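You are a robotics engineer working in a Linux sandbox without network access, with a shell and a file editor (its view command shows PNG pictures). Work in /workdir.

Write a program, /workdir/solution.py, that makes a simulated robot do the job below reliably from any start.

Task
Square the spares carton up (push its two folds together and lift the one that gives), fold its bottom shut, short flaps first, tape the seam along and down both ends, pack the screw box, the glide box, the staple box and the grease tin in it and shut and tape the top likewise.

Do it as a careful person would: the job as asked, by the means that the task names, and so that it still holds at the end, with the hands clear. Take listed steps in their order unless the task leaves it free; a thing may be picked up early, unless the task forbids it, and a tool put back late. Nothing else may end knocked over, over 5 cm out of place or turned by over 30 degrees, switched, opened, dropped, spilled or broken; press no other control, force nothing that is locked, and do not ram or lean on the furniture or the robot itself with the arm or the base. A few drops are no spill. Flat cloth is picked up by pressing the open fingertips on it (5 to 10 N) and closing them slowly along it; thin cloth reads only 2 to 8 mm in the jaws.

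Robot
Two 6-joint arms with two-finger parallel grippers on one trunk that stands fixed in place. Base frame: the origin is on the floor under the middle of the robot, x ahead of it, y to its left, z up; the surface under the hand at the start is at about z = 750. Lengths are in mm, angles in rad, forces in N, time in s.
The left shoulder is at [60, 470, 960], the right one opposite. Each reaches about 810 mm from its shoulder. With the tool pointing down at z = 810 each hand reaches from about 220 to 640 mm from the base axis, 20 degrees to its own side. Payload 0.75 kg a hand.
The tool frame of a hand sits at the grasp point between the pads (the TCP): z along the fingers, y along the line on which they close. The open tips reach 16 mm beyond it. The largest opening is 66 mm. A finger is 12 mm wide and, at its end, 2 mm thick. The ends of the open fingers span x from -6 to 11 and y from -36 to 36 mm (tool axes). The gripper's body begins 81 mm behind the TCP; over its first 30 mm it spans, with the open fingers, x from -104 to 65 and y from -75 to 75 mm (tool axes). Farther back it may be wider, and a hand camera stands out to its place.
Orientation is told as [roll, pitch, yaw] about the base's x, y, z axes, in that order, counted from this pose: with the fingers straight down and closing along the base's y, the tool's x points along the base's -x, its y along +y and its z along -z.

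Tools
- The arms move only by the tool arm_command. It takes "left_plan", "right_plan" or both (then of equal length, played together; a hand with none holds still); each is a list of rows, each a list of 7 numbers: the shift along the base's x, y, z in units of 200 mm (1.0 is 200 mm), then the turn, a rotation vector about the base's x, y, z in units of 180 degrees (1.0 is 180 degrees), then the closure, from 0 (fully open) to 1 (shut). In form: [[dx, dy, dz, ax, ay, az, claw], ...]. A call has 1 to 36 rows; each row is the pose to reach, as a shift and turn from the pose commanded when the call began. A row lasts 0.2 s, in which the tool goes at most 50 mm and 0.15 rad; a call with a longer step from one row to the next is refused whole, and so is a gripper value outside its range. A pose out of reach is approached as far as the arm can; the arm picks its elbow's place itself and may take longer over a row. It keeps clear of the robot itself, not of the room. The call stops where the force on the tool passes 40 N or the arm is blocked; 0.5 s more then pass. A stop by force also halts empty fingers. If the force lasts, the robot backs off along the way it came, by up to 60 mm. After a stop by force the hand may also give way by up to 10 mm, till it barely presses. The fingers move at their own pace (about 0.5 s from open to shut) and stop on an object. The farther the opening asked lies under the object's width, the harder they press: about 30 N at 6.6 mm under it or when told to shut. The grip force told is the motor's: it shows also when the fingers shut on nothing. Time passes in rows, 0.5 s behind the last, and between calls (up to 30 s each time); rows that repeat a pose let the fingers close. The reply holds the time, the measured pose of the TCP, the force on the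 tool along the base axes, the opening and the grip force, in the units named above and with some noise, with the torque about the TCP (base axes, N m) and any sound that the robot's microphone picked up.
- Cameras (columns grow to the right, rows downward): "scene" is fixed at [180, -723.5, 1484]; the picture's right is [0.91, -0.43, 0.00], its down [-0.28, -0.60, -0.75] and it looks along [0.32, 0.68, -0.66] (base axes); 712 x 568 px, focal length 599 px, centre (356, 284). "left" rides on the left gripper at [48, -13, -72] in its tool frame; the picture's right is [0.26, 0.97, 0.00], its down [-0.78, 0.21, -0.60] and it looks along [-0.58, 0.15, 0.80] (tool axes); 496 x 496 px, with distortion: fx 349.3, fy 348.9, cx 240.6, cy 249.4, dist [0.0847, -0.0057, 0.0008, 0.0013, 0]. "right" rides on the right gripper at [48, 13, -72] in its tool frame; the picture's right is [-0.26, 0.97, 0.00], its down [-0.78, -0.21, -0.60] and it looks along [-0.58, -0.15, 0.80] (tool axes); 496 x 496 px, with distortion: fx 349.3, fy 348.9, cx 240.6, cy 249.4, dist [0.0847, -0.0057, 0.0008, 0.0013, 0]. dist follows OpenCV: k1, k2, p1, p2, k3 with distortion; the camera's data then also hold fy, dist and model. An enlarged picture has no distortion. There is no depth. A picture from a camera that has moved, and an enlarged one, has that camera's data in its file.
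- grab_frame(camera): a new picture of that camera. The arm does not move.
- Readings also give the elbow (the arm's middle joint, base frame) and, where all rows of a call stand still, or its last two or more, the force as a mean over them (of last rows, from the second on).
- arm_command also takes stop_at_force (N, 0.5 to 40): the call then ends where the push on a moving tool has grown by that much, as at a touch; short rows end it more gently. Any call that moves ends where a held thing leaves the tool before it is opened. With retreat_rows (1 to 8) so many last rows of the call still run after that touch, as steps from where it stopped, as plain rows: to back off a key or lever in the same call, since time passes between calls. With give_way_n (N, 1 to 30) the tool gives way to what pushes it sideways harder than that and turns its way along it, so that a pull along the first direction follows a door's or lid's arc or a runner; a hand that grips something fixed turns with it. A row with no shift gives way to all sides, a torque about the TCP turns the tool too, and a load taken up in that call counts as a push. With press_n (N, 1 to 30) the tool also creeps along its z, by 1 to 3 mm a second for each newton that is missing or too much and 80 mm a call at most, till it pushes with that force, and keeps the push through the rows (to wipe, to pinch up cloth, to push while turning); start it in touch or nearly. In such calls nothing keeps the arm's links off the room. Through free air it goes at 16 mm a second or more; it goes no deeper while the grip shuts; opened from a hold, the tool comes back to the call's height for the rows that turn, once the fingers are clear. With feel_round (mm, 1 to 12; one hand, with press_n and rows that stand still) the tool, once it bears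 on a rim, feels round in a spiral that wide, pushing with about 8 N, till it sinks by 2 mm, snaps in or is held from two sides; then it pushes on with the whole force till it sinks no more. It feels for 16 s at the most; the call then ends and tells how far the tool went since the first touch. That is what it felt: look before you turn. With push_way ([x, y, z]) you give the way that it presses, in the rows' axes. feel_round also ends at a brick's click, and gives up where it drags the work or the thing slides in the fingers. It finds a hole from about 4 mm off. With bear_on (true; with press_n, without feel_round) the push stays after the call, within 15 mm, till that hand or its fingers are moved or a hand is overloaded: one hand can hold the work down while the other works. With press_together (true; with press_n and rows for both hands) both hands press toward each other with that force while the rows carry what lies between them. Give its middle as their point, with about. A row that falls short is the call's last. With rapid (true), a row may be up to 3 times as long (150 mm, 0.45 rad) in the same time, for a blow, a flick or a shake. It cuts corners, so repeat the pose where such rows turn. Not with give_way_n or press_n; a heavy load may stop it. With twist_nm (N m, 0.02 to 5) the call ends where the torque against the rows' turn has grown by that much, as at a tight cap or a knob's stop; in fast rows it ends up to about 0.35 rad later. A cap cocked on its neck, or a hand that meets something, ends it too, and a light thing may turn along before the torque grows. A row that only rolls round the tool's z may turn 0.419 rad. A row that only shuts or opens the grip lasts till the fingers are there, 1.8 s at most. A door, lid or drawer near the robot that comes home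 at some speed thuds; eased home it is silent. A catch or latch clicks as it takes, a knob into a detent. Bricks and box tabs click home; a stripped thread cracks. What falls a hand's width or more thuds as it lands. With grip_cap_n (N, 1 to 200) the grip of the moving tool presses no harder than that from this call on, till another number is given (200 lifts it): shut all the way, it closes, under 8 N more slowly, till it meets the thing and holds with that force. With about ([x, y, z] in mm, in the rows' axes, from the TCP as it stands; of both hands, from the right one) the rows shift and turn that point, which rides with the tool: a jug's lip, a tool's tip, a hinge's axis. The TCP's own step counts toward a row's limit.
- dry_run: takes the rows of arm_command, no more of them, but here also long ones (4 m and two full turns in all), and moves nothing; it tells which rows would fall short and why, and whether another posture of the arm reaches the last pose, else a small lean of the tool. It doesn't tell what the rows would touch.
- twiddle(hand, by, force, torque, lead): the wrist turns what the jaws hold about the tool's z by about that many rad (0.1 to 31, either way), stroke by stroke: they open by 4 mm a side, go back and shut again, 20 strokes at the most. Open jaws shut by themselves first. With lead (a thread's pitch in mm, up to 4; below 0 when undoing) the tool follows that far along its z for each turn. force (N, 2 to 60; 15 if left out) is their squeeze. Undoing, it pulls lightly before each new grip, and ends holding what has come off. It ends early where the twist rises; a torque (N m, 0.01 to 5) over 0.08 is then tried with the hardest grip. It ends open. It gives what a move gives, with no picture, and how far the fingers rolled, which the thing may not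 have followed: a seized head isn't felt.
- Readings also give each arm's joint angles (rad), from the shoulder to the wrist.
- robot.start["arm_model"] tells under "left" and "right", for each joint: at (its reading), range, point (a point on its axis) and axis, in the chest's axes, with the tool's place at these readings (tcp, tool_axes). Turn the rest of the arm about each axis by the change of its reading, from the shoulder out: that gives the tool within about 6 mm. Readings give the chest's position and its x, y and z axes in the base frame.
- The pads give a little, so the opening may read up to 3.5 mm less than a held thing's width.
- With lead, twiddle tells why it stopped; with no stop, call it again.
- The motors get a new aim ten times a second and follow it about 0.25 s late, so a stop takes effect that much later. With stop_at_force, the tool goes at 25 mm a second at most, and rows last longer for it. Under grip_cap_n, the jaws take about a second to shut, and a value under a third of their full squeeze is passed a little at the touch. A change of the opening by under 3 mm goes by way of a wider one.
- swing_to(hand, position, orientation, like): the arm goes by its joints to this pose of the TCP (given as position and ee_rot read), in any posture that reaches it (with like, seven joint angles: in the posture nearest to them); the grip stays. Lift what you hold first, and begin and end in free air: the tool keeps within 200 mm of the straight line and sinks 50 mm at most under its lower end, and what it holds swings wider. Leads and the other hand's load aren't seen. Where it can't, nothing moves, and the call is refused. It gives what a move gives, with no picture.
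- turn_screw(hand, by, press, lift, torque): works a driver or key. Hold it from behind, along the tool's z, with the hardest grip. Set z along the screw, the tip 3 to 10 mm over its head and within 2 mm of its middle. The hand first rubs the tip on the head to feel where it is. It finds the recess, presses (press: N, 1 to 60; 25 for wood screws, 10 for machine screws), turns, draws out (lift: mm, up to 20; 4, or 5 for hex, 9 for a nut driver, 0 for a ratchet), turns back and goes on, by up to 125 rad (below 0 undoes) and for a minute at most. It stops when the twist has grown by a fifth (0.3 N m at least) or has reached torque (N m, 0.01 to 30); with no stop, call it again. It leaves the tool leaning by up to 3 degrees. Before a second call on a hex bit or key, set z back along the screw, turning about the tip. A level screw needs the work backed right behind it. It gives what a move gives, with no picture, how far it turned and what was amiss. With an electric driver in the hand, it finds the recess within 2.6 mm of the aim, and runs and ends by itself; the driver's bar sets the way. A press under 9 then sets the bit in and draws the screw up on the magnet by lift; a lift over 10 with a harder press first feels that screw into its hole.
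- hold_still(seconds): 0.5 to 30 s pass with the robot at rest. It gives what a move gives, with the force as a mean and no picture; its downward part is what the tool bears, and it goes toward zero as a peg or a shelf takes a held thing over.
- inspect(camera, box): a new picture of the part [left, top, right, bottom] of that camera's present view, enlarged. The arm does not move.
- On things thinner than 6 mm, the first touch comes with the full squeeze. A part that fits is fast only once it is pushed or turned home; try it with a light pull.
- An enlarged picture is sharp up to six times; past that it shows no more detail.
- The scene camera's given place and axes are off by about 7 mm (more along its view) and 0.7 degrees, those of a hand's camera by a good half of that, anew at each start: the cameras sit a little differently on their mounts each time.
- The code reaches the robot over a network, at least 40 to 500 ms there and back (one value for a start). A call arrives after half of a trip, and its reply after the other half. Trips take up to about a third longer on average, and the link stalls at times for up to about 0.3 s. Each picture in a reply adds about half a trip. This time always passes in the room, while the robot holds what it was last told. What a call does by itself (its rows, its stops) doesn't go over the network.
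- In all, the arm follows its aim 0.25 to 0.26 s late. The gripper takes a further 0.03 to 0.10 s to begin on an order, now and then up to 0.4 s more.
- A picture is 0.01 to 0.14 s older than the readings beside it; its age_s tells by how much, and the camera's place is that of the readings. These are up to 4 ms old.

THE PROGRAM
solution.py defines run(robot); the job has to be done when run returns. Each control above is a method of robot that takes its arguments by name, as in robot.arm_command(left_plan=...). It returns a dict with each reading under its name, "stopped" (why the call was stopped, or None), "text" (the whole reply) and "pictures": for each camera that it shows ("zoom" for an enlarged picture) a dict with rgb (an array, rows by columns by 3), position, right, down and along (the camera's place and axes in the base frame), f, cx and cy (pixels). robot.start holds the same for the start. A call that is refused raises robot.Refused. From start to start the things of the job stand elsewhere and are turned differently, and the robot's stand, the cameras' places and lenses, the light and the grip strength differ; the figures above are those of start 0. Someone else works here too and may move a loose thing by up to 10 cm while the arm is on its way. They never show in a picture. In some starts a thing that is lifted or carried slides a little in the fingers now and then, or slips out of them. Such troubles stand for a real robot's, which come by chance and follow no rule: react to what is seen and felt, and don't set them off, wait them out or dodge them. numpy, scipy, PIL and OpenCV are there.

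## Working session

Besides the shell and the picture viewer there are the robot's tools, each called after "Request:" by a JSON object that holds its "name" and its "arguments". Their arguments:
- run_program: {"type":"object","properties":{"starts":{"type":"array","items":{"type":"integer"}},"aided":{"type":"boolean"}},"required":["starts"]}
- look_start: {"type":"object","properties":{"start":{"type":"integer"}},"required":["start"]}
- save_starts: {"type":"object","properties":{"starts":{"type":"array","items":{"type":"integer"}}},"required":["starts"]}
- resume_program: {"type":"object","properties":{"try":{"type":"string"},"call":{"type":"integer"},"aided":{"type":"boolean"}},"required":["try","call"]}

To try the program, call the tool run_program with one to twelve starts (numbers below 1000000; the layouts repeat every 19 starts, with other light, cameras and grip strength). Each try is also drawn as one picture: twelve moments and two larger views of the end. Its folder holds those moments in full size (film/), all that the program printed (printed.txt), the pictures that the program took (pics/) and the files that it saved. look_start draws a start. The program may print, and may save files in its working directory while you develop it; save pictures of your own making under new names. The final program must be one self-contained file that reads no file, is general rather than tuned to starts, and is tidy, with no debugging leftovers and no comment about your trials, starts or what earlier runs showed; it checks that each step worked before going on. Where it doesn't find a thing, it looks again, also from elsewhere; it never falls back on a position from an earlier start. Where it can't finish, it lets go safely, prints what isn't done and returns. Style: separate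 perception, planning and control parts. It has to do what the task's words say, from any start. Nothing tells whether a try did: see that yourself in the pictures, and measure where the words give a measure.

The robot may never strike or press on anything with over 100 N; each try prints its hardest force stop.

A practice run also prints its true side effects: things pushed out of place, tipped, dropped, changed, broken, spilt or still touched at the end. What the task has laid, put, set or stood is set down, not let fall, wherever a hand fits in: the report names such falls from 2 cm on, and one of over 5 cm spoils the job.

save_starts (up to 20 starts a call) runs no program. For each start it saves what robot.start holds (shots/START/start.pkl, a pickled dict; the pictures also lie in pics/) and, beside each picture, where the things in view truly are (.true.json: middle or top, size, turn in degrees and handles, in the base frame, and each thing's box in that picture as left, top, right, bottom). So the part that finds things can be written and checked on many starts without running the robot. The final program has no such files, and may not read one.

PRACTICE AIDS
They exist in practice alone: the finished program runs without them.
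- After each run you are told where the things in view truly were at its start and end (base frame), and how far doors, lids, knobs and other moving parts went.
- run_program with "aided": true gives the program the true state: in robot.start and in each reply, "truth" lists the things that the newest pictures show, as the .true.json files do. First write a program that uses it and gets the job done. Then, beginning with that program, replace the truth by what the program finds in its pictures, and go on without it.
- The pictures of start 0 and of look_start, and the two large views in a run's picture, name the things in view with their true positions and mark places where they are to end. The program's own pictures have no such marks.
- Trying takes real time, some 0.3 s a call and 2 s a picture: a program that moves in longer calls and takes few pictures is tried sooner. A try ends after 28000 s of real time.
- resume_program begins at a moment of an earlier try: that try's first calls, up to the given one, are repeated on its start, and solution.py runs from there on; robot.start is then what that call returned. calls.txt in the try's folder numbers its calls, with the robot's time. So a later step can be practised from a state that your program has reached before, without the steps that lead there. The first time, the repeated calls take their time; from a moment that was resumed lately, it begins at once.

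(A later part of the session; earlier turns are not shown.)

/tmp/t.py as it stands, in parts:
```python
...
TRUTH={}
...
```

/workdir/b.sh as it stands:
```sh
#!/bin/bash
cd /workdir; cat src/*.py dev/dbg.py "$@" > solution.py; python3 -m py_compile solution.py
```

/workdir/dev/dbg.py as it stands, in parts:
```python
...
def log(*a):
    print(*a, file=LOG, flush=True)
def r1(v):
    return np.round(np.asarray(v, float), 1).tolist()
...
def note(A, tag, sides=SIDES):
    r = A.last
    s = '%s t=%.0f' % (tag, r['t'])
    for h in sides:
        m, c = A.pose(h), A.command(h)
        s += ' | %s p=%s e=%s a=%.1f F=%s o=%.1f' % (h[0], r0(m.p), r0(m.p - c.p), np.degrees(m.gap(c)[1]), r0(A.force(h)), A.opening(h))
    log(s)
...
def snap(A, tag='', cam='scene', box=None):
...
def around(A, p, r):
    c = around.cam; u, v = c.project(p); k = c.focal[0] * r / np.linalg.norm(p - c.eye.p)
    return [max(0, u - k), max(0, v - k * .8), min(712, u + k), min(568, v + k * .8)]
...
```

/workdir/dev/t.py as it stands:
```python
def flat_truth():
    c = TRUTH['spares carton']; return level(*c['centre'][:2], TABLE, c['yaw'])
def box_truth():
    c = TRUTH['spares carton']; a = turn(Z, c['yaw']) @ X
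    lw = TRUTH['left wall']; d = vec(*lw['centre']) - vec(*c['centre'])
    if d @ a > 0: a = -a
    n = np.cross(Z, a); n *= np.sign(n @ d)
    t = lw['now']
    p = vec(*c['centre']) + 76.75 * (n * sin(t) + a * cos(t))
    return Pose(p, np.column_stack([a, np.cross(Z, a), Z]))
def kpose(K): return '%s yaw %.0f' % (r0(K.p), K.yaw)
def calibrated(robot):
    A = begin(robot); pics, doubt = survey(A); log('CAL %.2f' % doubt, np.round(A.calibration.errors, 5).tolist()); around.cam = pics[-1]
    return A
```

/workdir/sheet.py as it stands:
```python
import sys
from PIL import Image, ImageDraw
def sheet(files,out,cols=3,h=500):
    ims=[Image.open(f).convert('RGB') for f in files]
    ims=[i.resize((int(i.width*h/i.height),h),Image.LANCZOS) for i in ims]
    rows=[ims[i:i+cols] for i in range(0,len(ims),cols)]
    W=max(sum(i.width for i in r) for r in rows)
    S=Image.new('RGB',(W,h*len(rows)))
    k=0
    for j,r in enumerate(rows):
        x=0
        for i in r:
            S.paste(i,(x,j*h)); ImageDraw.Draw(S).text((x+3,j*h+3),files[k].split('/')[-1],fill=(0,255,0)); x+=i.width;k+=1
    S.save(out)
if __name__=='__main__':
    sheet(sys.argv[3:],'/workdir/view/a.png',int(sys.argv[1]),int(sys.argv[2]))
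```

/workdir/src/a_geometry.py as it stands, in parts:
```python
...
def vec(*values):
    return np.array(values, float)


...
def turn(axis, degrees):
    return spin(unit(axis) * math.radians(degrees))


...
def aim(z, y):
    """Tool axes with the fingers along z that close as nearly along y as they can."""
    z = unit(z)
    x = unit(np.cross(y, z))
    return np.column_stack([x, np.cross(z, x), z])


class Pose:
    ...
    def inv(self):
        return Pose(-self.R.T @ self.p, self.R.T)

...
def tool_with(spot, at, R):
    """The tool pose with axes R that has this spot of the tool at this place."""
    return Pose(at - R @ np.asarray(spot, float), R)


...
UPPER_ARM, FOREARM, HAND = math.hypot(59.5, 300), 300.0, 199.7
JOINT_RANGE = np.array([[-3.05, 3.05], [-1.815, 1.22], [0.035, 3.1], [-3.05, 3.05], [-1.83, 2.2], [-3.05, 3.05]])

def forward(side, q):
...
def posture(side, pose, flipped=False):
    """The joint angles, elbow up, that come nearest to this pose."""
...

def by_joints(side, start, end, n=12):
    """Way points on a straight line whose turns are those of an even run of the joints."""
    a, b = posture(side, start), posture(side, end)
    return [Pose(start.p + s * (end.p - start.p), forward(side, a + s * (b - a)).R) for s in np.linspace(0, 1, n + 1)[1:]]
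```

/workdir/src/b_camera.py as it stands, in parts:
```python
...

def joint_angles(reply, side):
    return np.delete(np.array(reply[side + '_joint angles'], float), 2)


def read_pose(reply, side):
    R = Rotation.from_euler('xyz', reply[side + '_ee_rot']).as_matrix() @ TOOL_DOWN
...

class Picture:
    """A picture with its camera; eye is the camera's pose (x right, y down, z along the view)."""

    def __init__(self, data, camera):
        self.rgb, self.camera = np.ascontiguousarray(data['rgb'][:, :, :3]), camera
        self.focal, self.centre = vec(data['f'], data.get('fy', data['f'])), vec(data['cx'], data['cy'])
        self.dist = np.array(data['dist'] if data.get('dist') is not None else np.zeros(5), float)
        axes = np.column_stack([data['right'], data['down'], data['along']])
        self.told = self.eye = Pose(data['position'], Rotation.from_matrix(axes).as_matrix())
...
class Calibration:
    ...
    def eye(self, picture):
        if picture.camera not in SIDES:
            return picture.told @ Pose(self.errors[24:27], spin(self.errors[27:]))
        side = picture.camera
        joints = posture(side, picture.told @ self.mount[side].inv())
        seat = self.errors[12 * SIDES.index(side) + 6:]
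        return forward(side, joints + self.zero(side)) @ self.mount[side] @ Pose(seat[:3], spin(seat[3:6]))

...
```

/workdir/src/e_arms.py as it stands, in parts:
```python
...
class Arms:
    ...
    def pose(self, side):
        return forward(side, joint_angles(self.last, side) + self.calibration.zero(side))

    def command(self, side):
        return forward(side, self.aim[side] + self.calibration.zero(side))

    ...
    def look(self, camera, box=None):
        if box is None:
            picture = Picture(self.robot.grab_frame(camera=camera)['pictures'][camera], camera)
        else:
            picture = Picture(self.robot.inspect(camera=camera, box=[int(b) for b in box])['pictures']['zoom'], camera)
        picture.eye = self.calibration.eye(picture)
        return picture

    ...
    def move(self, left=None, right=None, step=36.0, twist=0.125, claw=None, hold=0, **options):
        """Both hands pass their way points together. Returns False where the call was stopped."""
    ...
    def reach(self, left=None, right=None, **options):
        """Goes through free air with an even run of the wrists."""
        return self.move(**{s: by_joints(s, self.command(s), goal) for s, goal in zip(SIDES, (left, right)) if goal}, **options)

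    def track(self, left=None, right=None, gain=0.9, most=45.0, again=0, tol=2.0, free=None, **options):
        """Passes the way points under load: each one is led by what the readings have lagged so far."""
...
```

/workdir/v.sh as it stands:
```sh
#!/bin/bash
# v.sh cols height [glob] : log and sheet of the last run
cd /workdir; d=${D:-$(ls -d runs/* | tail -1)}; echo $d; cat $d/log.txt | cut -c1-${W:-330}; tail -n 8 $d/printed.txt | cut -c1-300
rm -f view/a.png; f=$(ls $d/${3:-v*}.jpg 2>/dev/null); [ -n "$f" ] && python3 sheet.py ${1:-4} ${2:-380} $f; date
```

```bash
cd /workdir
python3 - <<'EOF'
s=open('src/a_geometry.py').read()
s=s.replace('''def by_joints(''','''def pushing(side, pose, force, spot=(0, 0, 0)):
    """The command under which the soft arm, held at this pose, pushes with this force at this spot of the tool."""
    q = posture(side, pose)
    at = forward(side, q) @ spot
    torque = vec(*((forward(side, q + 1e-4 * e) @ spot - at) @ force / 0.1 for e in np.eye(6)))
    return forward(side, q + torque / STIFFNESS)


def by_joints(''').replace("JOINT_RANGE = ","STIFFNESS = vec(72, 480, 420, 36, 75, 12)\nJOINT_RANGE = ")
open('src/a_geometry.py','w').write(s)
s=open('src/b_camera.py').read()
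s=s.replace('''def joint_angles(reply, side):
    return np.delete(np.array(reply[side + '_joint angles'], float), 2)


''','').replace('''class Picture:''','''def joint_angles(reply, side):
    return np.delete(np.array(reply[side + '_joint angles'], float), 2)


class Picture:''')
open('src/b_camera.py','w').write(s)
EOF
cat > dev/s2.py <<'EOF'
def run(robot):
    A = calibrated(robot); C = flat_truth(); log(kpose(C))
    u, v = C.R[:, 0], C.R[:, 1]; lean = 24
    box = around(A, C @ vec(70, 0, 30), 260)
    eL, eR = vec(3, -2, 16), vec(3, -33, 16)
    L = lambda a, z, t=lean: tool_with(eL, C @ vec(a, 0, z), turn(v, -t) @ aim(-Z, -u))
    R = lambda a, z, t=22: tool_with(eR, C @ vec(a, 0, z), turn(v, t) @ aim(-Z, -u))
    tip = lambda: np.array([C.inv() @ (A.pose('left') @ eL), C.inv() @ (A.pose('right') @ eR)])
    A.reach(L(-124, 170), R(274, 170), claw={'left': 1})
    A.move(L(-122, 20), R(272, 20), step=25); log('above', r1(tip()))
    for z in (6, 2, 0, -2, -4, -7):
        A.move(L(-122, z + 1.6), R(272, z + .7), step=5, hold=2); note(A, 'floor'); log(z, r1(tip() - vec(0, 0, 1) * [[1.6], [.7]]))
        if z == -4: z0 = tip() * Z - vec(0, 0, 1) * [[1.6], [.7]]
    (_, _, zl), (_, _, zr) = z0
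    for hl, hr, F in ((3, 9, 8), (3, 9, 14), (3, 9, 20), (3, 9, 27), (0, 9, 14), (0, 9, 22), (5, 9, 20), (3, 7, 20), (3, 11, 20)):
        C = flat_truth(); u, v = C.R[:, 0], C.R[:, 1]
        A.move(L(-120, zl + 12), R(270, zr + 18), step=10)
        A.track([L(-115, zl + hl)], [R(265, zr + hr)], again=3 if hl else 0, tol=.8, gain=.7, step=5); log('TRY', hl, hr, F, r1(tip() - z0))
        l, r = A.command('left') + 5 * u, A.command('right') - 6 * u
        A.move(l, r, step=3); log('   ', r1(tip() - z0))
        P = lambda f, up=0: (pushing('left', l, f * u, eL), pushing('right', r + up * Z, -f * u, eR))
        A.move(*zip(*[P(f) for f in np.linspace(0, F, 8)]), step=8, hold=2); note(A, '    push'); log('   ', r1(tip() - z0), r1(A.last['right_moment']))
        A.move(*P(F, 14), step=3, hold=1); log('   ', r1(tip() - z0)); snap(A, 'lift', box=box); log('    wall', TRUTH['left wall']['now'], 'tilt', TRUTH['spares carton']['tilt'])
        A.move(*zip(P(F * .7, 5), P(F * .4), P(0)), step=8)
        A.move(l - 10 * u + 3 * Z, r + 12 * u, step=8); A.look('scene', box); log('    rest', TRUTH['left wall']['now'])
EOF
./b.sh dev/t.py dev/s2.py
```

```text
(no output)
```

Request:
{"name": "run_program", "arguments": {"starts": [3], "aided": true}}

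```text
start 3: the program ran to its end; ended at 228 s after 137 calls; force stops 2, the hardest at 41 N; side effects: none; picture: runs/053_start3/film.png
truly, at the start (base frame, mm): spares carton middle [350.0, -94.0, 752.0], turned -89.0 degrees; screw box middle [411.0, 369.0, 771.0], turned -161.0 degrees; spares carton inside top [308.0, -95.0, 828.0], turned -89.0 degrees; glide box middle [358.0, 240.0, 781.0], turned -161.0 degrees; staple box middle [324.0, 336.0, 768.0], turned -161.0 degrees; grease tin middle [445.0, 270.0, 774.0], turned -161.0 degrees; spares carton left bottom flap middle [267.0, -61.0, 758.0], turned to 0.0 degrees (shut 90.0, open 0.0); spares carton left wall middle [349.0, -59.0, 758.0], turned to 2.0 degrees (shut 90.0, open 0.0); spares carton front bottom flap middle [264.0, -96.0, 752.0], turned to 0.0 degrees (shut 90.0, open 0.0); picking tray middle [384.0, 304.0, 757.0], turned -161.0 degrees; spares carton left top flap middle [431.0, -57.0, 758.0], turned to 0.0 degrees (shut 90.0, open 0.0); spares carton front top flap middle [436.0, -92.0, 752.0], turned to 0.0 degrees (shut 90.0, open 0.0); spares carton back bottom flap middle [268.0, -246.0, 761.0], turned to 0.0 degrees (shut 90.0, open 0.0); spares carton back wall middle [354.0, -244.0, 761.0], turned to 178.0 degrees (shut 90.0, open 0.0); spares carton right bottom flap middle [272.0, -281.0, 754.0], turned to -0.0 degrees (shut 90.0, open 0.0); spares carton right wall middle [355.0, -279.0, 754.0], turned to 2.0 degrees (shut 90.0, open 0.0)
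truly, at the end (base frame, mm): spares carton middle [364.0, -110.0, 752.0], turned -95.0 degrees; screw box middle [411.0, 369.0, 771.0], turned -161.0 degrees; spares carton inside top [322.0, -107.0, 828.0], turned -95.0 degrees; glide box middle [358.0, 240.0, 781.0], turned -161.0 degrees; staple box middle [324.0, 336.0, 768.0], turned -161.0 degrees; grease tin middle [445.0, 270.0, 774.0], turned -161.0 degrees; spares carton left wall middle [367.0, -75.0, 758.0], turned to 2.0 degrees (shut 90.0, open 0.0); spares carton back wall middle [352.0, -260.0, 761.0], turned to 178.0 degrees (shut 90.0, open 0.0); spares carton right bottom flap middle [268.0, -288.0, 754.0], turned to 0.0 degrees (shut 90.0, open 0.0); spares carton left top flap middle [449.0, -82.0, 758.0], turned to 0.0 degrees (shut 90.0, open 0.0); spares carton left bottom flap middle [285.0, -69.0, 758.0], turned to 0.0 degrees (shut 90.0, open 0.0); spares carton back top flap middle [439.0, -267.0, 761.0], turned to 0.0 degrees (shut 90.0, open 0.0); spares carton back bottom flap middle [266.0, -253.0, 761.0], turned to 0.0 degrees (shut 90.0, open 0.0); spares carton front top flap middle [451.0, -117.0, 752.0], turned to 0.1 degrees (shut 90.0, open 0.0); spares carton front bottom flap middle [278.0, -103.0, 752.0], turned to 0.1 degrees (shut 90.0, open 0.0); red tape gun middle [408.0, -530.0, 779.0], turned 1.0 degrees
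truly, parts that move: spares carton left bottom flap turns from 90 (shut) to 0 (open) degrees: 0 at the start, 0 to 0 on the way, 0 at the end; spares carton left wall turns from 90 (shut) to 0 (open) degrees: 2 at the start, 2 to 7.7 on the way, 2 at the end; spares carton front bottom flap turns from 90 (shut) to 0 (open) degrees: 0 at the start, 0 to 0.1 on the way, 0.1 at the end; spares carton left top flap turns from 90 (shut) to 0 (open) degrees: 0 at the start, 0 to 0 on the way, 0 at the end; spares carton front top flap turns from 90 (shut) to 0 (open) degrees: 0 at the start, 0 to 0.1 on the way, 0.1 at the end; spares carton back bottom flap turns from 90 (shut) to 0 (open) degrees: 0 at the start, 0 to 0 on the way, 0 at the end; spares carton back wall turns from 90 (shut) to 0 (open) degrees: 178 at the start, 172.3 to 178 on the way, 178 at the end; spares carton right bottom flap turns from 90 (shut) to 0 (open) degrees: -0 at the start, -0 to -0 on the way, 0 at the end
```

```bash
cd /workdir; W=420 ./v.sh 5 250
```

```text
runs/053_start3
CAL 0.68 [-0.03114, -0.00013, 0.00137, 0.04704, 0.04047, 0.00535, -1.62521, -1.31941, -2.87, -0.00089, -0.0016, -0.00094, 0.00987, 0.00387, -0.00129, 0.00205, -0.01878, 0.07277, 5.86329, -2.57509, 2.57457, -0.00512, -0.00082, -0.00081, 3.2992, 6.20786, 13.57578, -0.00457, -0.01633, -0.00111]
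350,-94,750 yaw -89
above [[-123.7, -1.0, 17.5], [272.7, 0.2, 20.4]]
floor t=70 | l p=349,40,766 e=-2,3,-5 a=0.8 F=-3,4,4 o=0.0 | r p=357,-341,782 e=0,0,-1 a=0.3 F=2,0,4 o=65.8
6 [[-125.5, -2.2, 0.8], [272.1, -0.4, 4.6]]
floor t=72 | l p=349,41,764 e=-2,4,-4 a=1.0 F=-6,9,9 o=0.0 | r p=356,-341,779 e=-1,0,-1 a=0.5 F=2,0,4 o=65.8
2 [[-126.5, -2.2, -1.6], [272.0, -1.2, 1.3]]
floor t=73 | l p=349,40,763 e=-2,4,-2 a=1.0 F=-10,14,13 o=0.0 | r p=356,-341,778 e=-1,0,0 a=0.4 F=1,0,4 o=65.8
0 [[-126.0, -2.0, -2.0], [272.2, -0.9, -0.3]]
floor t=75 | l p=349,40,763 e=-2,4,0 a=1.0 F=-11,16,15 o=0.0 | r p=357,-341,777 e=-1,0,1 a=0.3 F=0,-2,9 o=65.7
-2 [[-126.0, -2.0, -2.0], [272.2, -0.6, -0.8]]
floor t=76 | l p=349,40,763 e=-2,3,2 a=0.9 F=-12,18,19 o=0.0 | r p=357,-341,777 e=-1,0,3 a=0.3 F=-1,-3,15 o=65.5
-4 [[-125.6, -1.8, -2.5], [272.0, -1.0, -1.1]]
floor t=77 | l p=350,40,763 e=-1,3,5 a=0.9 F=-13,20,23 o=0.0 | r p=357,-342,776 e=0,-1,6 a=0.9 F=-6,-6,26 o=64.9
-7 [[-125.5, -0.9, -2.0], [272.7, -0.5, -1.6]]
      ! stopped stopped in row 2 (left hand): the force on the tool passed its limit at 40 N (the readings
TRY 3 9 8 [[-114.3, 0.3, 2.7], [264.0, 0.4, 9.9]]
    [[-111.2, 2.5, 2.8], [259.9, 0.4, 9.4]]
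    push t=87 | l p=356,24,765 e=18,14,1 a=1.3 F=2,6,-4 o=0.0 | r p=358,-328,786 e=8,-12,0 a=1.9 F=-1,-10,3 o=65.8
    [[-109.9, 5.0, 3.6], [258.6, 1.0, 9.6]] [-0.2, 0.2, 0.2]
    [[-109.7, 5.3, 4.7], [257.8, -0.4, 22.5]]
  snap 1 lift lw=6 | ton 352,-96,752 y-89 t0
    wall 6.2 tilt 0
    rest 2.0
TRY 3 9 14 [[-114.1, 0.5, 3.1], [264.4, 0.8, 9.0]]
    [[-111.0, 1.8, 2.8], [259.9, -1.3, 8.7]]
    push t=103 | l p=356,20,765 e=27,23,-2 a=2.1 F=3,12,-5 o=0.0 | r p=359,-331,785 e=11,-22,-2 a=3.0 F=-2,-17,0 o=65.9
    [[-108.2, 3.5, 3.9], [258.9, -0.6, 9.1]] [-0.5, 0.1, 0.1]
    [[-108.1, 4.5, 5.2], [258.2, -0.4, 23.3]]
  snap 2 lift lw=8 | ton 354,-100,752 y-90 t0
    wall 7.7 tilt 0
    rest 2.0
TRY 3 9 20 [[-114.4, -0.3, 3.9], [264.7, 1.0, 8.6]]
    [[-112.3, 0.8, 2.0], [260.7, -0.5, 7.8]]
    push t=119 | l p=359,17,765 e=39,33,-4 a=3.0 F=8,12,-4 o=0.0 | r p=358,-334,785 e=15,-31,-3 a=3.7 F=-3,-23,1 o=66.2
    [[-107.7, 2.9, 4.3], [259.6, 1.5, 8.5]] [-0.8, -0.3, 0.2]
    [[-107.6, 3.9, 4.9], [258.4, 0.7, 22.0]]
  snap 3 lift lw=7 | ton 356,-102,752 y-91 t0
    wall 7.3 tilt 0
    rest 2.0
TRY 3 9 27 [[-115.1, -0.3, 2.6], [265.4, 0.3, 8.3]]
    [[-112.1, 1.4, 2.8], [259.1, -1.3, 9.0]]
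    push t=137 | l p=368,17,766 e=58,49,-10 a=5.0 F=6,24,-4 o=0.0 | r p=355,-335,787 e=19,-40,-4 a=4.8 F=1,-30,-2 o=66.2
    [[-110.4, 8.2, 4.5], [257.1, 0.0, 10.1]] [-1.1, -0.2, 0.3]
    [[-111.6, 9.0, 5.4], [257.1, -1.5, 22.0]]
  snap 4 lift lw=2 | ton 361,-103,752 y-92 t0
    wall 2.0 tilt 0
    rest 2.0
      ! stopped stopped in row 3 (left hand): the force on the tool passed its limit at 41 N (the readings
TRY 0 9 14 [[-171.9, 59.2, 3.3], [309.2, 13.7, 6.6]]
    [[-165.6, 61.7, 8.0], [304.8, 12.8, 6.7]]
    push t=151 | l p=404,32,778 e=4,-3,6 a=0.9 F=0,-1,-7 o=0.0 | r p=365,-359,785 e=2,-2,1 a=0.6 F=-2,0,-5 o=66.1
    [[-127.8, 36.2, 17.0], [280.9, 9.3, 9.2]] [-0.1, -0.1, 0.0]
    [[-127.1, 37.0, 18.7], [279.0, 12.9, 27.3]]
  snap 5 lift lw=2 | ton 361,-103,752 y-92 t0
    wall 2.0 tilt 0
    rest 2.0
TRY 0 9 22 [[-113.4, 3.8, 7.1], [265.6, 2.9, 13.5]]
    [[-109.1, 6.0, 7.6], [259.6, 4.0, 14.0]]
    push t=167 | l p=331,-29,782 e=5,-3,8 a=1.2 F=0,0,-6 o=0.0 | r p=349,-305,794 e=5,-2,4 a=1.3 F=-1,0,-5 o=66.1
    [[-63.4, -35.7, 20.9], [225.6, -7.6, 16.8]] [-0.1, -0.2, 0.0]
    [[-62.5, -35.1, 22.7], [223.3, -6.5, 33.0]]
  snap 6 lift lw=2 | ton 360,-109,752 y-92 t0
    wall 2.0 tilt 0
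    rest 2.0
TRY 5 9 20 [[-113.6, 0.6, 6.0], [265.0, 0.3, 9.2]]
    [[-110.1, 2.7, 5.7], [259.4, -2.0, 8.7]]
    push t=186 | l p=378,11,770 e=50,36,-2 a=3.8 F=10,11,-2 o=0.0 | r p=352,-339,785 e=14,-30,1 a=3.9 F=-1,-23,-2 o=66.2
    [[-107.9, 8.4, 8.7], [258.9, -0.4, 8.8]] [-0.7, -0.1, 0.1]
    [[-108.8, 8.7, 8.6], [257.6, -1.3, 21.9]]
  snap 7 lift lw=8 | ton 366,-108,753 y-94 t1
    wall 7.7 tilt 1
    rest 2.0
TRY 3 7 20 [[-115.3, -0.1, 2.4], [265.2, -0.4, 7.0]]
    [[-111.1, 1.0, 2.8], [260.3, -0.9, 6.6]]
    push t=203 | l p=375,9,767 e=48,35,-1 a=3.8 F=7,17,-4 o=0.0 | r p=352,-342,783 e=15,-31,2 a=3.6 F=-2,-22,-2 o=66.2
    [[-107.7, 5.5, 5.8], [259.5, 0.4, 7.1]] [-0.8, -0.3, 0.0]
    [[-108.2, 5.2, 5.7], [258.5, -1.0, 20.5]]
  snap 8 lift lw=8 | ton 364,-110,752 y-94 t0
    wall 7.7 tilt 0
    rest 2.0
TRY 3 11 20 [[-115.2, -0.8, 2.7], [264.7, 0.0, 11.3]]
    [[-112.1, 1.5, 2.8], [260.6, -1.9, 9.8]]
    push t=221 | l p=378,8,766 e=50,36,-1 a=3.8 F=6,16,-3 o=0.0 | r p=348,-343,787 e=13,-29,1 a=3.5 F=-3,-22,-1 o=66.2
    [[-108.8, 4.6, 4.9], [259.1, -1.0, 10.4]] [-0.7, 0.0, 0.3]
    [[-109.5, 5.5, 4.9], [257.2, -1.3, 23.4]]
  snap 9 lift lw=7 | ton 366,-111,752 y-95 t0
    wall 7.4 tilt 0
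    rest 2.0
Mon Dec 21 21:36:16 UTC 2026
```

```bash
cd /workdir && ls && ls src dev an && wc -l src/* dev/* && cat b.sh v.sh lib.py
```

```text
__pycache__
an
b.sh
dev
lib.py
off.py
ortho.py
pics
runs
sheet.py
shots
solution.py
src
start0
v.sh
view
an:
049_start16.pkl
049_start5.pkl
ba.py
cal2.py
design.py
fit.py
fric.py
fric2.py
lay.py
stiff.py

dev:
box.py
c1.py
c2.py
core.py
dbg.py
e1.py
e10.py
e11.py
e12.py
e13.py
e14.py
e15.py
e2.py
e3.py
e4.py
e5.py
e6.py
e7.py
e8.py
e9.py
gunlib.py
j1.py
k1.py
k2.py
k3.py
k4.py
k5.py
k6.py
k7.py
kin.py
s1.py
s2.py
sq.py
t.py
tape.py

src:
a_geometry.py
b_camera.py
e_arms.py
  170 src/a_geometry.py
  127 src/b_camera.py
  151 src/e_arms.py
   10 dev/box.py
   22 dev/c1.py
   15 dev/c2.py
  175 dev/core.py
   60 dev/dbg.py
   29 dev/e1.py
   20 dev/e10.py
   28 dev/e11.py
   23 dev/e12.py
   18 dev/e13.py
   29 dev/e14.py
   20 dev/e15.py
   20 dev/e2.py
   24 dev/e3.py
   42 dev/e4.py
   16 dev/e5.py
   22 dev/e6.py
   29 dev/e7.py
   64 dev/e8.py
   31 dev/e9.py
   18 dev/gunlib.py
   23 dev/j1.py
   17 dev/k1.py
   12 dev/k2.py
   18 dev/k3.py
   22 dev/k4.py
   28 dev/k5.py
   24 dev/k6.py
   29 dev/k7.py
   53 dev/kin.py
   33 dev/s1.py
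   25 dev/s2.py
    7 dev/sq.py
   14 dev/t.py
   38 dev/tape.py
 1506 total
#!/bin/bash
cd /workdir; cat src/*.py dev/dbg.py "$@" > solution.py; python3 -m py_compile solution.py
#!/bin/bash
# v.sh cols height [glob] : log and sheet of the last run
cd /workdir; d=${D:-$(ls -d runs/* | tail -1)}; echo $d; cat $d/log.txt | cut -c1-${W:-330}; tail -n 8 $d/printed.txt | cut -c1-300
rm -f view/a.png; f=$(ls $d/${3:-v*}.jpg 2>/dev/null); [ -n "$f" ] && python3 sheet.py ${1:-4} ${2:-380} $f; date
import os; os.environ['OMP_NUM_THREADS']=os.environ['OPENBLAS_NUM_THREADS']='1'
import glob,pickle,json,time,sys
for f in sorted(glob.glob('/workdir/src/*.py')): exec(compile(open(f).read(),f,'exec'))
np.set_printoptions(precision=2,suppress=True,linewidth=200)
def trace(side, ways, show=True, n=8):
    q0=None; worst=9; fast=0
    for i,(a,b) in enumerate(zip(ways[:1]+ways[:-1],ways)):
        for s in np.linspace(0,1,n+1)[1:]:
            P=a.toward(b,s); q=posture(side,P)
            if q0 is not None: fast=max(fast,np.abs(q-q0).max())
            q0=q; worst=min(worst,leeway(side,P))
        if show: print(i,P.p.round(),round(stretch(side,P)),q)
    return round(worst,2),round(fast,2)
def grid(ims,cols,h=None,out='/workdir/view/a.png'):
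    h=h or ims[0].shape[0]; ims=[cv2.resize(i,(int(i.shape[1]*h/i.shape[0]),h),interpolation=cv2.INTER_AREA if i.shape[0]>h else cv2.INTER_CUBIC) for i in ims]
    rows=[np.hstack(ims[i:i+cols]) for i in range(0,len(ims),cols)]; W=max(r.shape[1] for r in rows)
    cv2.imwrite(out,np.vstack([np.pad(r,((0,0),(0,W-r.shape[1]),(0,0))) for r in rows])[:,:,::-1])
def records(run):
    out=[]; fh=open(glob.glob(f'/workdir/runs/{run}*/rec.pkl')[0],'rb')
    while True:
        try: out.append(pickle.load(fh))
        except EOFError: return out
def pictures(run):
    out=[]; R=records(run); C=Calibration(pickle.load(open(glob.glob(f'/workdir/runs/{run}*/start.pkl')[0],'rb'))); C.errors=R[-1][4]
    for name,k,r,sent,err in R:
        for n,p in r.get('pictures',{}).items():
            P=Picture({**p,'rgb':cv2.imdecode(p['rgb'],1)},k['camera']); P.hand=None; P.eye=C.eye(P); P.reply=r; P.cal=C
            P.truth={t['name'].replace('spares carton ', ''): t for t in r.get('truth', [])}; out.append(P)
    return out
```

```bash
cd /workdir && cat src/a_geometry.py src/e_arms.py
```

```text
import math

import cv2
import numpy as np
from scipy.optimize import least_squares
from scipy.spatial.transform import Rotation

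# ======================================================================================
# Geometry. Lengths are in mm; angles are in degrees, but for joints and rotation vectors.
# ======================================================================================

X, Y, Z = np.eye(3)
TABLE = 750.0
TOOL_DOWN = np.diag([-1.0, 1.0, -1.0])
SIDES = ('left', 'right')
END = {'left': -1, 'right': 1}


class Trouble(Exception):
    """A step has not worked."""


def vec(*values):
    return np.array(values, float)


def unit(v):
    return np.asarray(v, float) / np.linalg.norm(v, axis=-1, keepdims=True)


def sin(degrees):
    return math.sin(math.radians(degrees))


def cos(degrees):
    return math.cos(math.radians(degrees))


def bearing(v):
    return math.degrees(math.atan2(v[1], v[0]))


def wrap(degrees, period=360):
    return (degrees + period / 2) % period - period / 2


def spin(vector):
    return cv2.Rodrigues(np.asarray(vector, float))[0]


def turn(axis, degrees):
    return spin(unit(axis) * math.radians(degrees))


def rotvec(R):
    return Rotation.from_matrix(R).as_rotvec()


def aim(z, y):
    """Tool axes with the fingers along z that close as nearly along y as they can."""
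    z = unit(z)
    x = unit(np.cross(y, z))
    return np.column_stack([x, np.cross(z, x), z])


class Pose:
    def __init__(self, p=(0, 0, 0), R=np.eye(3)):
        self.p, self.R = np.array(p, float), np.array(R, float)

    def __matmul__(self, other):
        if isinstance(other, Pose):
            return Pose(self.p + self.R @ other.p, self.R @ other.R)
        return np.asarray(other, float) @ self.R.T + self.p

    def __add__(self, shift):
        return Pose(self.p + shift, self.R)

    def __sub__(self, shift):
        return Pose(self.p - shift, self.R)

    @property
    def yaw(self):
        return bearing(self.R[:, 0])

    def inv(self):
        return Pose(-self.R.T @ self.p, self.R.T)

    def turned(self, axis, degrees, about):
        Q = turn(axis, degrees)
        return Pose(about + Q @ (self.p - about), Q @ self.R)

    def toward(self, other, share):
        return Pose(self.p + share * (other.p - self.p), spin(share * rotvec(other.R @ self.R.T)) @ self.R)

    def gap(self, other):
        return np.linalg.norm(other.p - self.p), np.linalg.norm(rotvec(other.R @ self.R.T))


def level(x, y, z, yaw):
    return Pose((x, y, z), turn(Z, yaw))


def tool_with(spot, at, R):
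    """The tool pose with axes R that has this spot of the tool at this place."""
    return Pose(at - R @ np.asarray(spot, float), R)


# ======================================================================================
# Arm model
# ======================================================================================

SHOULDER = {'left': vec(60, 470, 960), 'right': vec(60, -470, 960)}
UPPER_ARM, FOREARM, HAND = math.hypot(59.5, 300), 300.0, 199.7
STIFFNESS = vec(72, 480, 420, 36, 75, 12)
JOINT_RANGE = np.array([[-3.05, 3.05], [-1.815, 1.22], [0.035, 3.1], [-3.05, 3.05], [-1.83, 2.2], [-3.05, 3.05]])


def forward(side, q):
    m = END[side]
    upper = spin(m * q[0] * Z) @ spin(q[1] * Y)
    fore = upper @ spin((q[2] - math.pi / 2) * Y)
    L = fore @ spin(m * q[3] * X) @ spin(q[4] * Y) @ spin(m * q[5] * X)
    wrist = SHOULDER[side] + upper @ vec(59.5, 0, 300) + FOREARM * fore[:, 0]
    return Pose(wrist + HAND * L[:, 0], np.column_stack([-L[:, 2], L[:, 1], L[:, 0]]))


def stretch(side, pose):
    return np.linalg.norm(pose.p - HAND * pose.R[:, 2] - SHOULDER[side])


def within_reach(side, pose, most=603.0):
    arm = pose.p - HAND * pose.R[:, 2] - SHOULDER[side]
    return pose - arm * max(0, 1 - most / np.linalg.norm(arm))


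def posture(side, pose, flipped=False):
    """The joint angles, elbow up, that come nearest to this pose."""
    w = within_reach(side, pose).p - HAND * pose.R[:, 2] - SHOULDER[side]
    d = np.linalg.norm(w)
    waist, rise = math.atan2(w[1], w[0]), math.asin(w[2] / d)
    upper = rise + math.acos((UPPER_ARM ** 2 + d * d - FOREARM ** 2) / (2 * UPPER_ARM * d))
    fore = math.acos((FOREARM ** 2 + d * d - UPPER_ARM ** 2) / (2 * FOREARM * d)) - rise
    lean = math.atan2(300, 59.5) - upper
    W = (spin(waist * Z) @ spin(fore * Y)).T @ np.column_stack([pose.R[:, 2], pose.R[:, 1], -pose.R[:, 0]])
    s, m = -1 if flipped else 1, END[side]
    roll, pitch = math.atan2(s * W[1, 0], -s * W[2, 0]), s * math.acos(np.clip(W[0, 0], -1, 1))
    return vec(m * waist, lean, fore - lean + math.pi / 2, m * roll, pitch, m * math.atan2(s * W[0, 1], s * W[0, 2]))


def leeway(side, pose):
    """How far, in rad, this pose is from a joint's stop, a straight wrist and a straight elbow."""
    q = posture(side, pose)
    stops = np.min(np.minimum(q - JOINT_RANGE[:, 0], JOINT_RANGE[:, 1] - q))
    return min(stops, q[4] - 0.1, (603 - stretch(side, pose)) / 100)


def pushing(side, pose, force, spot=(0, 0, 0)):
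    """The command under which the soft arm, held at this pose, pushes with this force at this spot of the tool."""
    q = posture(side, pose)
    at = forward(side, q) @ spot
    torque = vec(*((forward(side, q + 1e-4 * e) @ spot - at) @ force / 0.1 for e in np.eye(6)))
    return forward(side, q + torque / STIFFNESS)


def by_joints(side, start, end, n=12):
    """Way points on a straight line whose turns are those of an even run of the joints."""
    a, b = posture(side, start), posture(side, end)
    return [Pose(start.p + s * (end.p - start.p), forward(side, a + s * (b - a)).R) for s in np.linspace(0, 1, n + 1)[1:]]


# ======================================================================================
# Control: arms and cameras
# ======================================================================================

class Arms:
    """Moves the hands in true coordinates: undoes the zero errors and the joints' lag, and makes the rows."""

    LAG = 6.3e-5  # rad by which a rising joint trails its command, for each mm of lever on it

    def __init__(self, robot):
        self.robot, self.last = robot, robot.start
        self.calibration = Calibration(robot.start)
        self.sent, self.aim, self.rising, self.lead = {}, {}, {}, {}
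        self.claw = {s: 0.0 for s in SIDES}
        self.heard = ''
        for side in SIDES:
            self._rest(side)

    def _rest(self, side):
        self.sent[side] = read_pose(self.last, side)
        self.aim[side] = joint_angles(self.last, side)
        self.rising[side], self.lead[side] = np.zeros(2), np.zeros(6)

    def pose(self, side):
        return forward(side, joint_angles(self.last, side) + self.calibration.zero(side))

    def command(self, side):
        return forward(side, self.aim[side] + self.calibration.zero(side))

    def opening(self, side):
        return self.last[side + '_opening']

    def force(self, side):
        return np.array(self.last.get(side + '_mean force', self.last[side + '_ft_force']))

    def look(self, camera, box=None):
        if box is None:
            picture = Picture(self.robot.grab_frame(camera=camera)['pictures'][camera], camera)
        else:
            picture = Picture(self.robot.inspect(camera=camera, box=[int(b) for b in box])['pictures']['zoom'], camera)
        picture.eye = self.calibration.eye(picture)
        return picture

    def swing(self, side, pose):
        """Goes by the joints, and so gives the command a known value."""
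        joints = posture(side, pose) - self.calibration.zero(side)
        goal = forward(side, joints)
        angles = Rotation.from_matrix(goal.R @ TOOL_DOWN).as_euler('xyz')
        self.last = self.robot.swing_to(hand=side, position=goal.p.tolist(), orientation=angles.tolist(),
                                        like=np.insert(joints, 2, 0).tolist())
        self._rest(side)
        if not self.last['stopped']:
            self.sent[side], self.aim[side] = goal, joints

    def _lead_rising_joints(self, side, pose):
        """The command that takes the hand on to this pose."""
        q = posture(side, pose) - self.calibration.zero(side)
        self.rising[side] = np.clip(self.rising[side] - (q - self.aim[side])[1:3] / 0.004, 0, 1)
        self.aim[side] = q
        lever = (pose.p - 110 * pose.R[:, 2] - SHOULDER[side])[:2] @ vec(math.cos(q[0]), END[side] * math.sin(q[0]))
        levers = vec(lever, lever - 59.5 * math.cos(q[1]) - 300 * math.sin(q[1]))
        return forward(side, q - np.r_[0, self.LAG * levers * self.rising[side], 0, 0, 0])

    @staticmethod
    def _divide(ways, step, twist):
        """Cuts ways of equal length, each with its start, into even steps."""
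        steps = {s: [] for s in ways}
        for i in range(len(next(iter(ways.values()))) - 1):
            gaps = [way[i].gap(way[i + 1]) for way in ways.values()]
            n = max(1, math.ceil(max(max(d / step, a / twist) for d, a in gaps)))
            for side, way in ways.items():
                steps[side] += [way[i].toward(way[i + 1], (k + 1) / n) for k in range(n)]
        return steps

    def move(self, left=None, right=None, step=36.0, twist=0.125, claw=None, hold=0, **options):
        """Both hands pass their way points together. Returns False where the call was stopped."""
        ways = {s: [w] if isinstance(w, Pose) else list(w) for s, w in zip(SIDES, (left, right)) if w is not None}
        self.lead.update({s: np.zeros(6) for s in ways})
        self.claw.update(claw or {})
        for side in claw or {}:
            ways.setdefault(side, [self.command(side)])
        count = max(len(way) for way in ways.values())
        rows = self._divide({s: [self.command(s)] + way + way[-1:] * (count - len(way)) for s, way in ways.items()}, step, twist)
        rows = self._divide({s: [self.sent[s]] + [self._lead_rising_joints(s, pose) for pose in r] for s, r in rows.items()}, 49, 0.148)
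        rows = {s: r + r[-1:] * hold for s, r in rows.items()}
        while next(iter(rows.values())):
            n = min(next((k for k, pose in enumerate(r[:36]) if self.sent[s].gap(pose)[1] > 2.9), 36) for s, r in rows.items())
            self.last = self.robot.arm_command(**{s + '_plan': [self._row(s, pose) for pose in r[:n]] for s, r in rows.items()}, **options)
            self.heard += ' '.join(line for line in self.last['text'].split('\n') if line.startswith('heard'))
            if self.last['stopped'] or any('out of reach' in key for key in self.last):
                for side in rows:
                    self._rest(side)
                return False
            self.sent.update({s: r[:n][-1] for s, r in rows.items()})
            rows = {s: r[n:] for s, r in rows.items()}
        return True

    def _row(self, side, pose):
        base = self.sent[side]
        return [*((pose.p - base.p) / 200).tolist(), *(rotvec(pose.R @ base.R.T) / math.pi).tolist(), float(self.claw[side])]

    def go(self, side, way, **options):
        return self.move(**{side: way}, **options)

    def grip(self, side, closure, **options):
        return self.move(claw={side: closure}, **options)

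    def reach(self, left=None, right=None, **options):
        """Goes through free air with an even run of the wrists."""
        return self.move(**{s: by_joints(s, self.command(s), goal) for s, goal in zip(SIDES, (left, right)) if goal}, **options)

    def track(self, left=None, right=None, gain=0.9, most=45.0, again=0, tol=2.0, free=None, **options):
        """Passes the way points under load: each one is led by what the readings have lagged so far."""
        ways = {s: [w] if isinstance(w, Pose) else list(w) for s, w in zip(SIDES, (left, right)) if w is not None}
        count = len(next(iter(ways.values())))
        lead = {s: self.lead[s] for s in ways}
        for i in range(count + again):
            aims = {s: w[min(i, count - 1)] for s, w in ways.items()}
            if not self.move(**{s: Pose(q.p + lead[s][:3], spin(lead[s][3:]) @ q.R) for s, q in aims.items()}, **options):
                return False
            worst = 0
            for s, q in aims.items():
                now = self.pose(s)
                miss = q.p - now.p
                if free is not None:
                    miss -= free * (miss @ free)
                new = lead[s] + gain * np.r_[miss, 0.7 * rotvec(q.R @ now.R.T)]
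                new[:3] *= min(1, most / np.linalg.norm(new[:3]))
                new[3:] *= min(1, 0.15 / np.linalg.norm(new[3:]))
                self.lead[s], lead[s], worst = new, new, max(worst, np.linalg.norm(miss))
            if i >= count - 1 and worst < tol:
                break
        return True


SURVEY = [(0.8, -0.05, 2.1, -1.35, 0.55, -0.55), (1.0, -0.5, 2.35, -1.35, 0.55, -1.65), (0.75, 0.15, 1.2, -0.5, 1.45, -2.05),
          (0.65, 0.4, 0.85, -0.05, 1.9, 0.35), (0.25, -0.2, 2.1, 1.1, 1.1, 0.25), (0.2, 0.45, 1.15, 1.2, 1.65, 1.15),
          (-0.65, -0.25, 2.2, 1.15, 1.2, 2.25), (-0.45, 0.2, 1.45, 1.1, 1.75, 0.7)]


def survey(arms):
    pictures = []
    for side in SIDES:
        arms.swing(side, forward(side, SURVEY[0]))
    for joints in SURVEY:
        arms.reach(*(forward(side, joints) for side in SIDES), hold=1)
        pictures += [arms.look(side) for side in SIDES]
    pictures.append(arms.look('scene'))
    return pictures, arms.calibration.fit(pictures)
```

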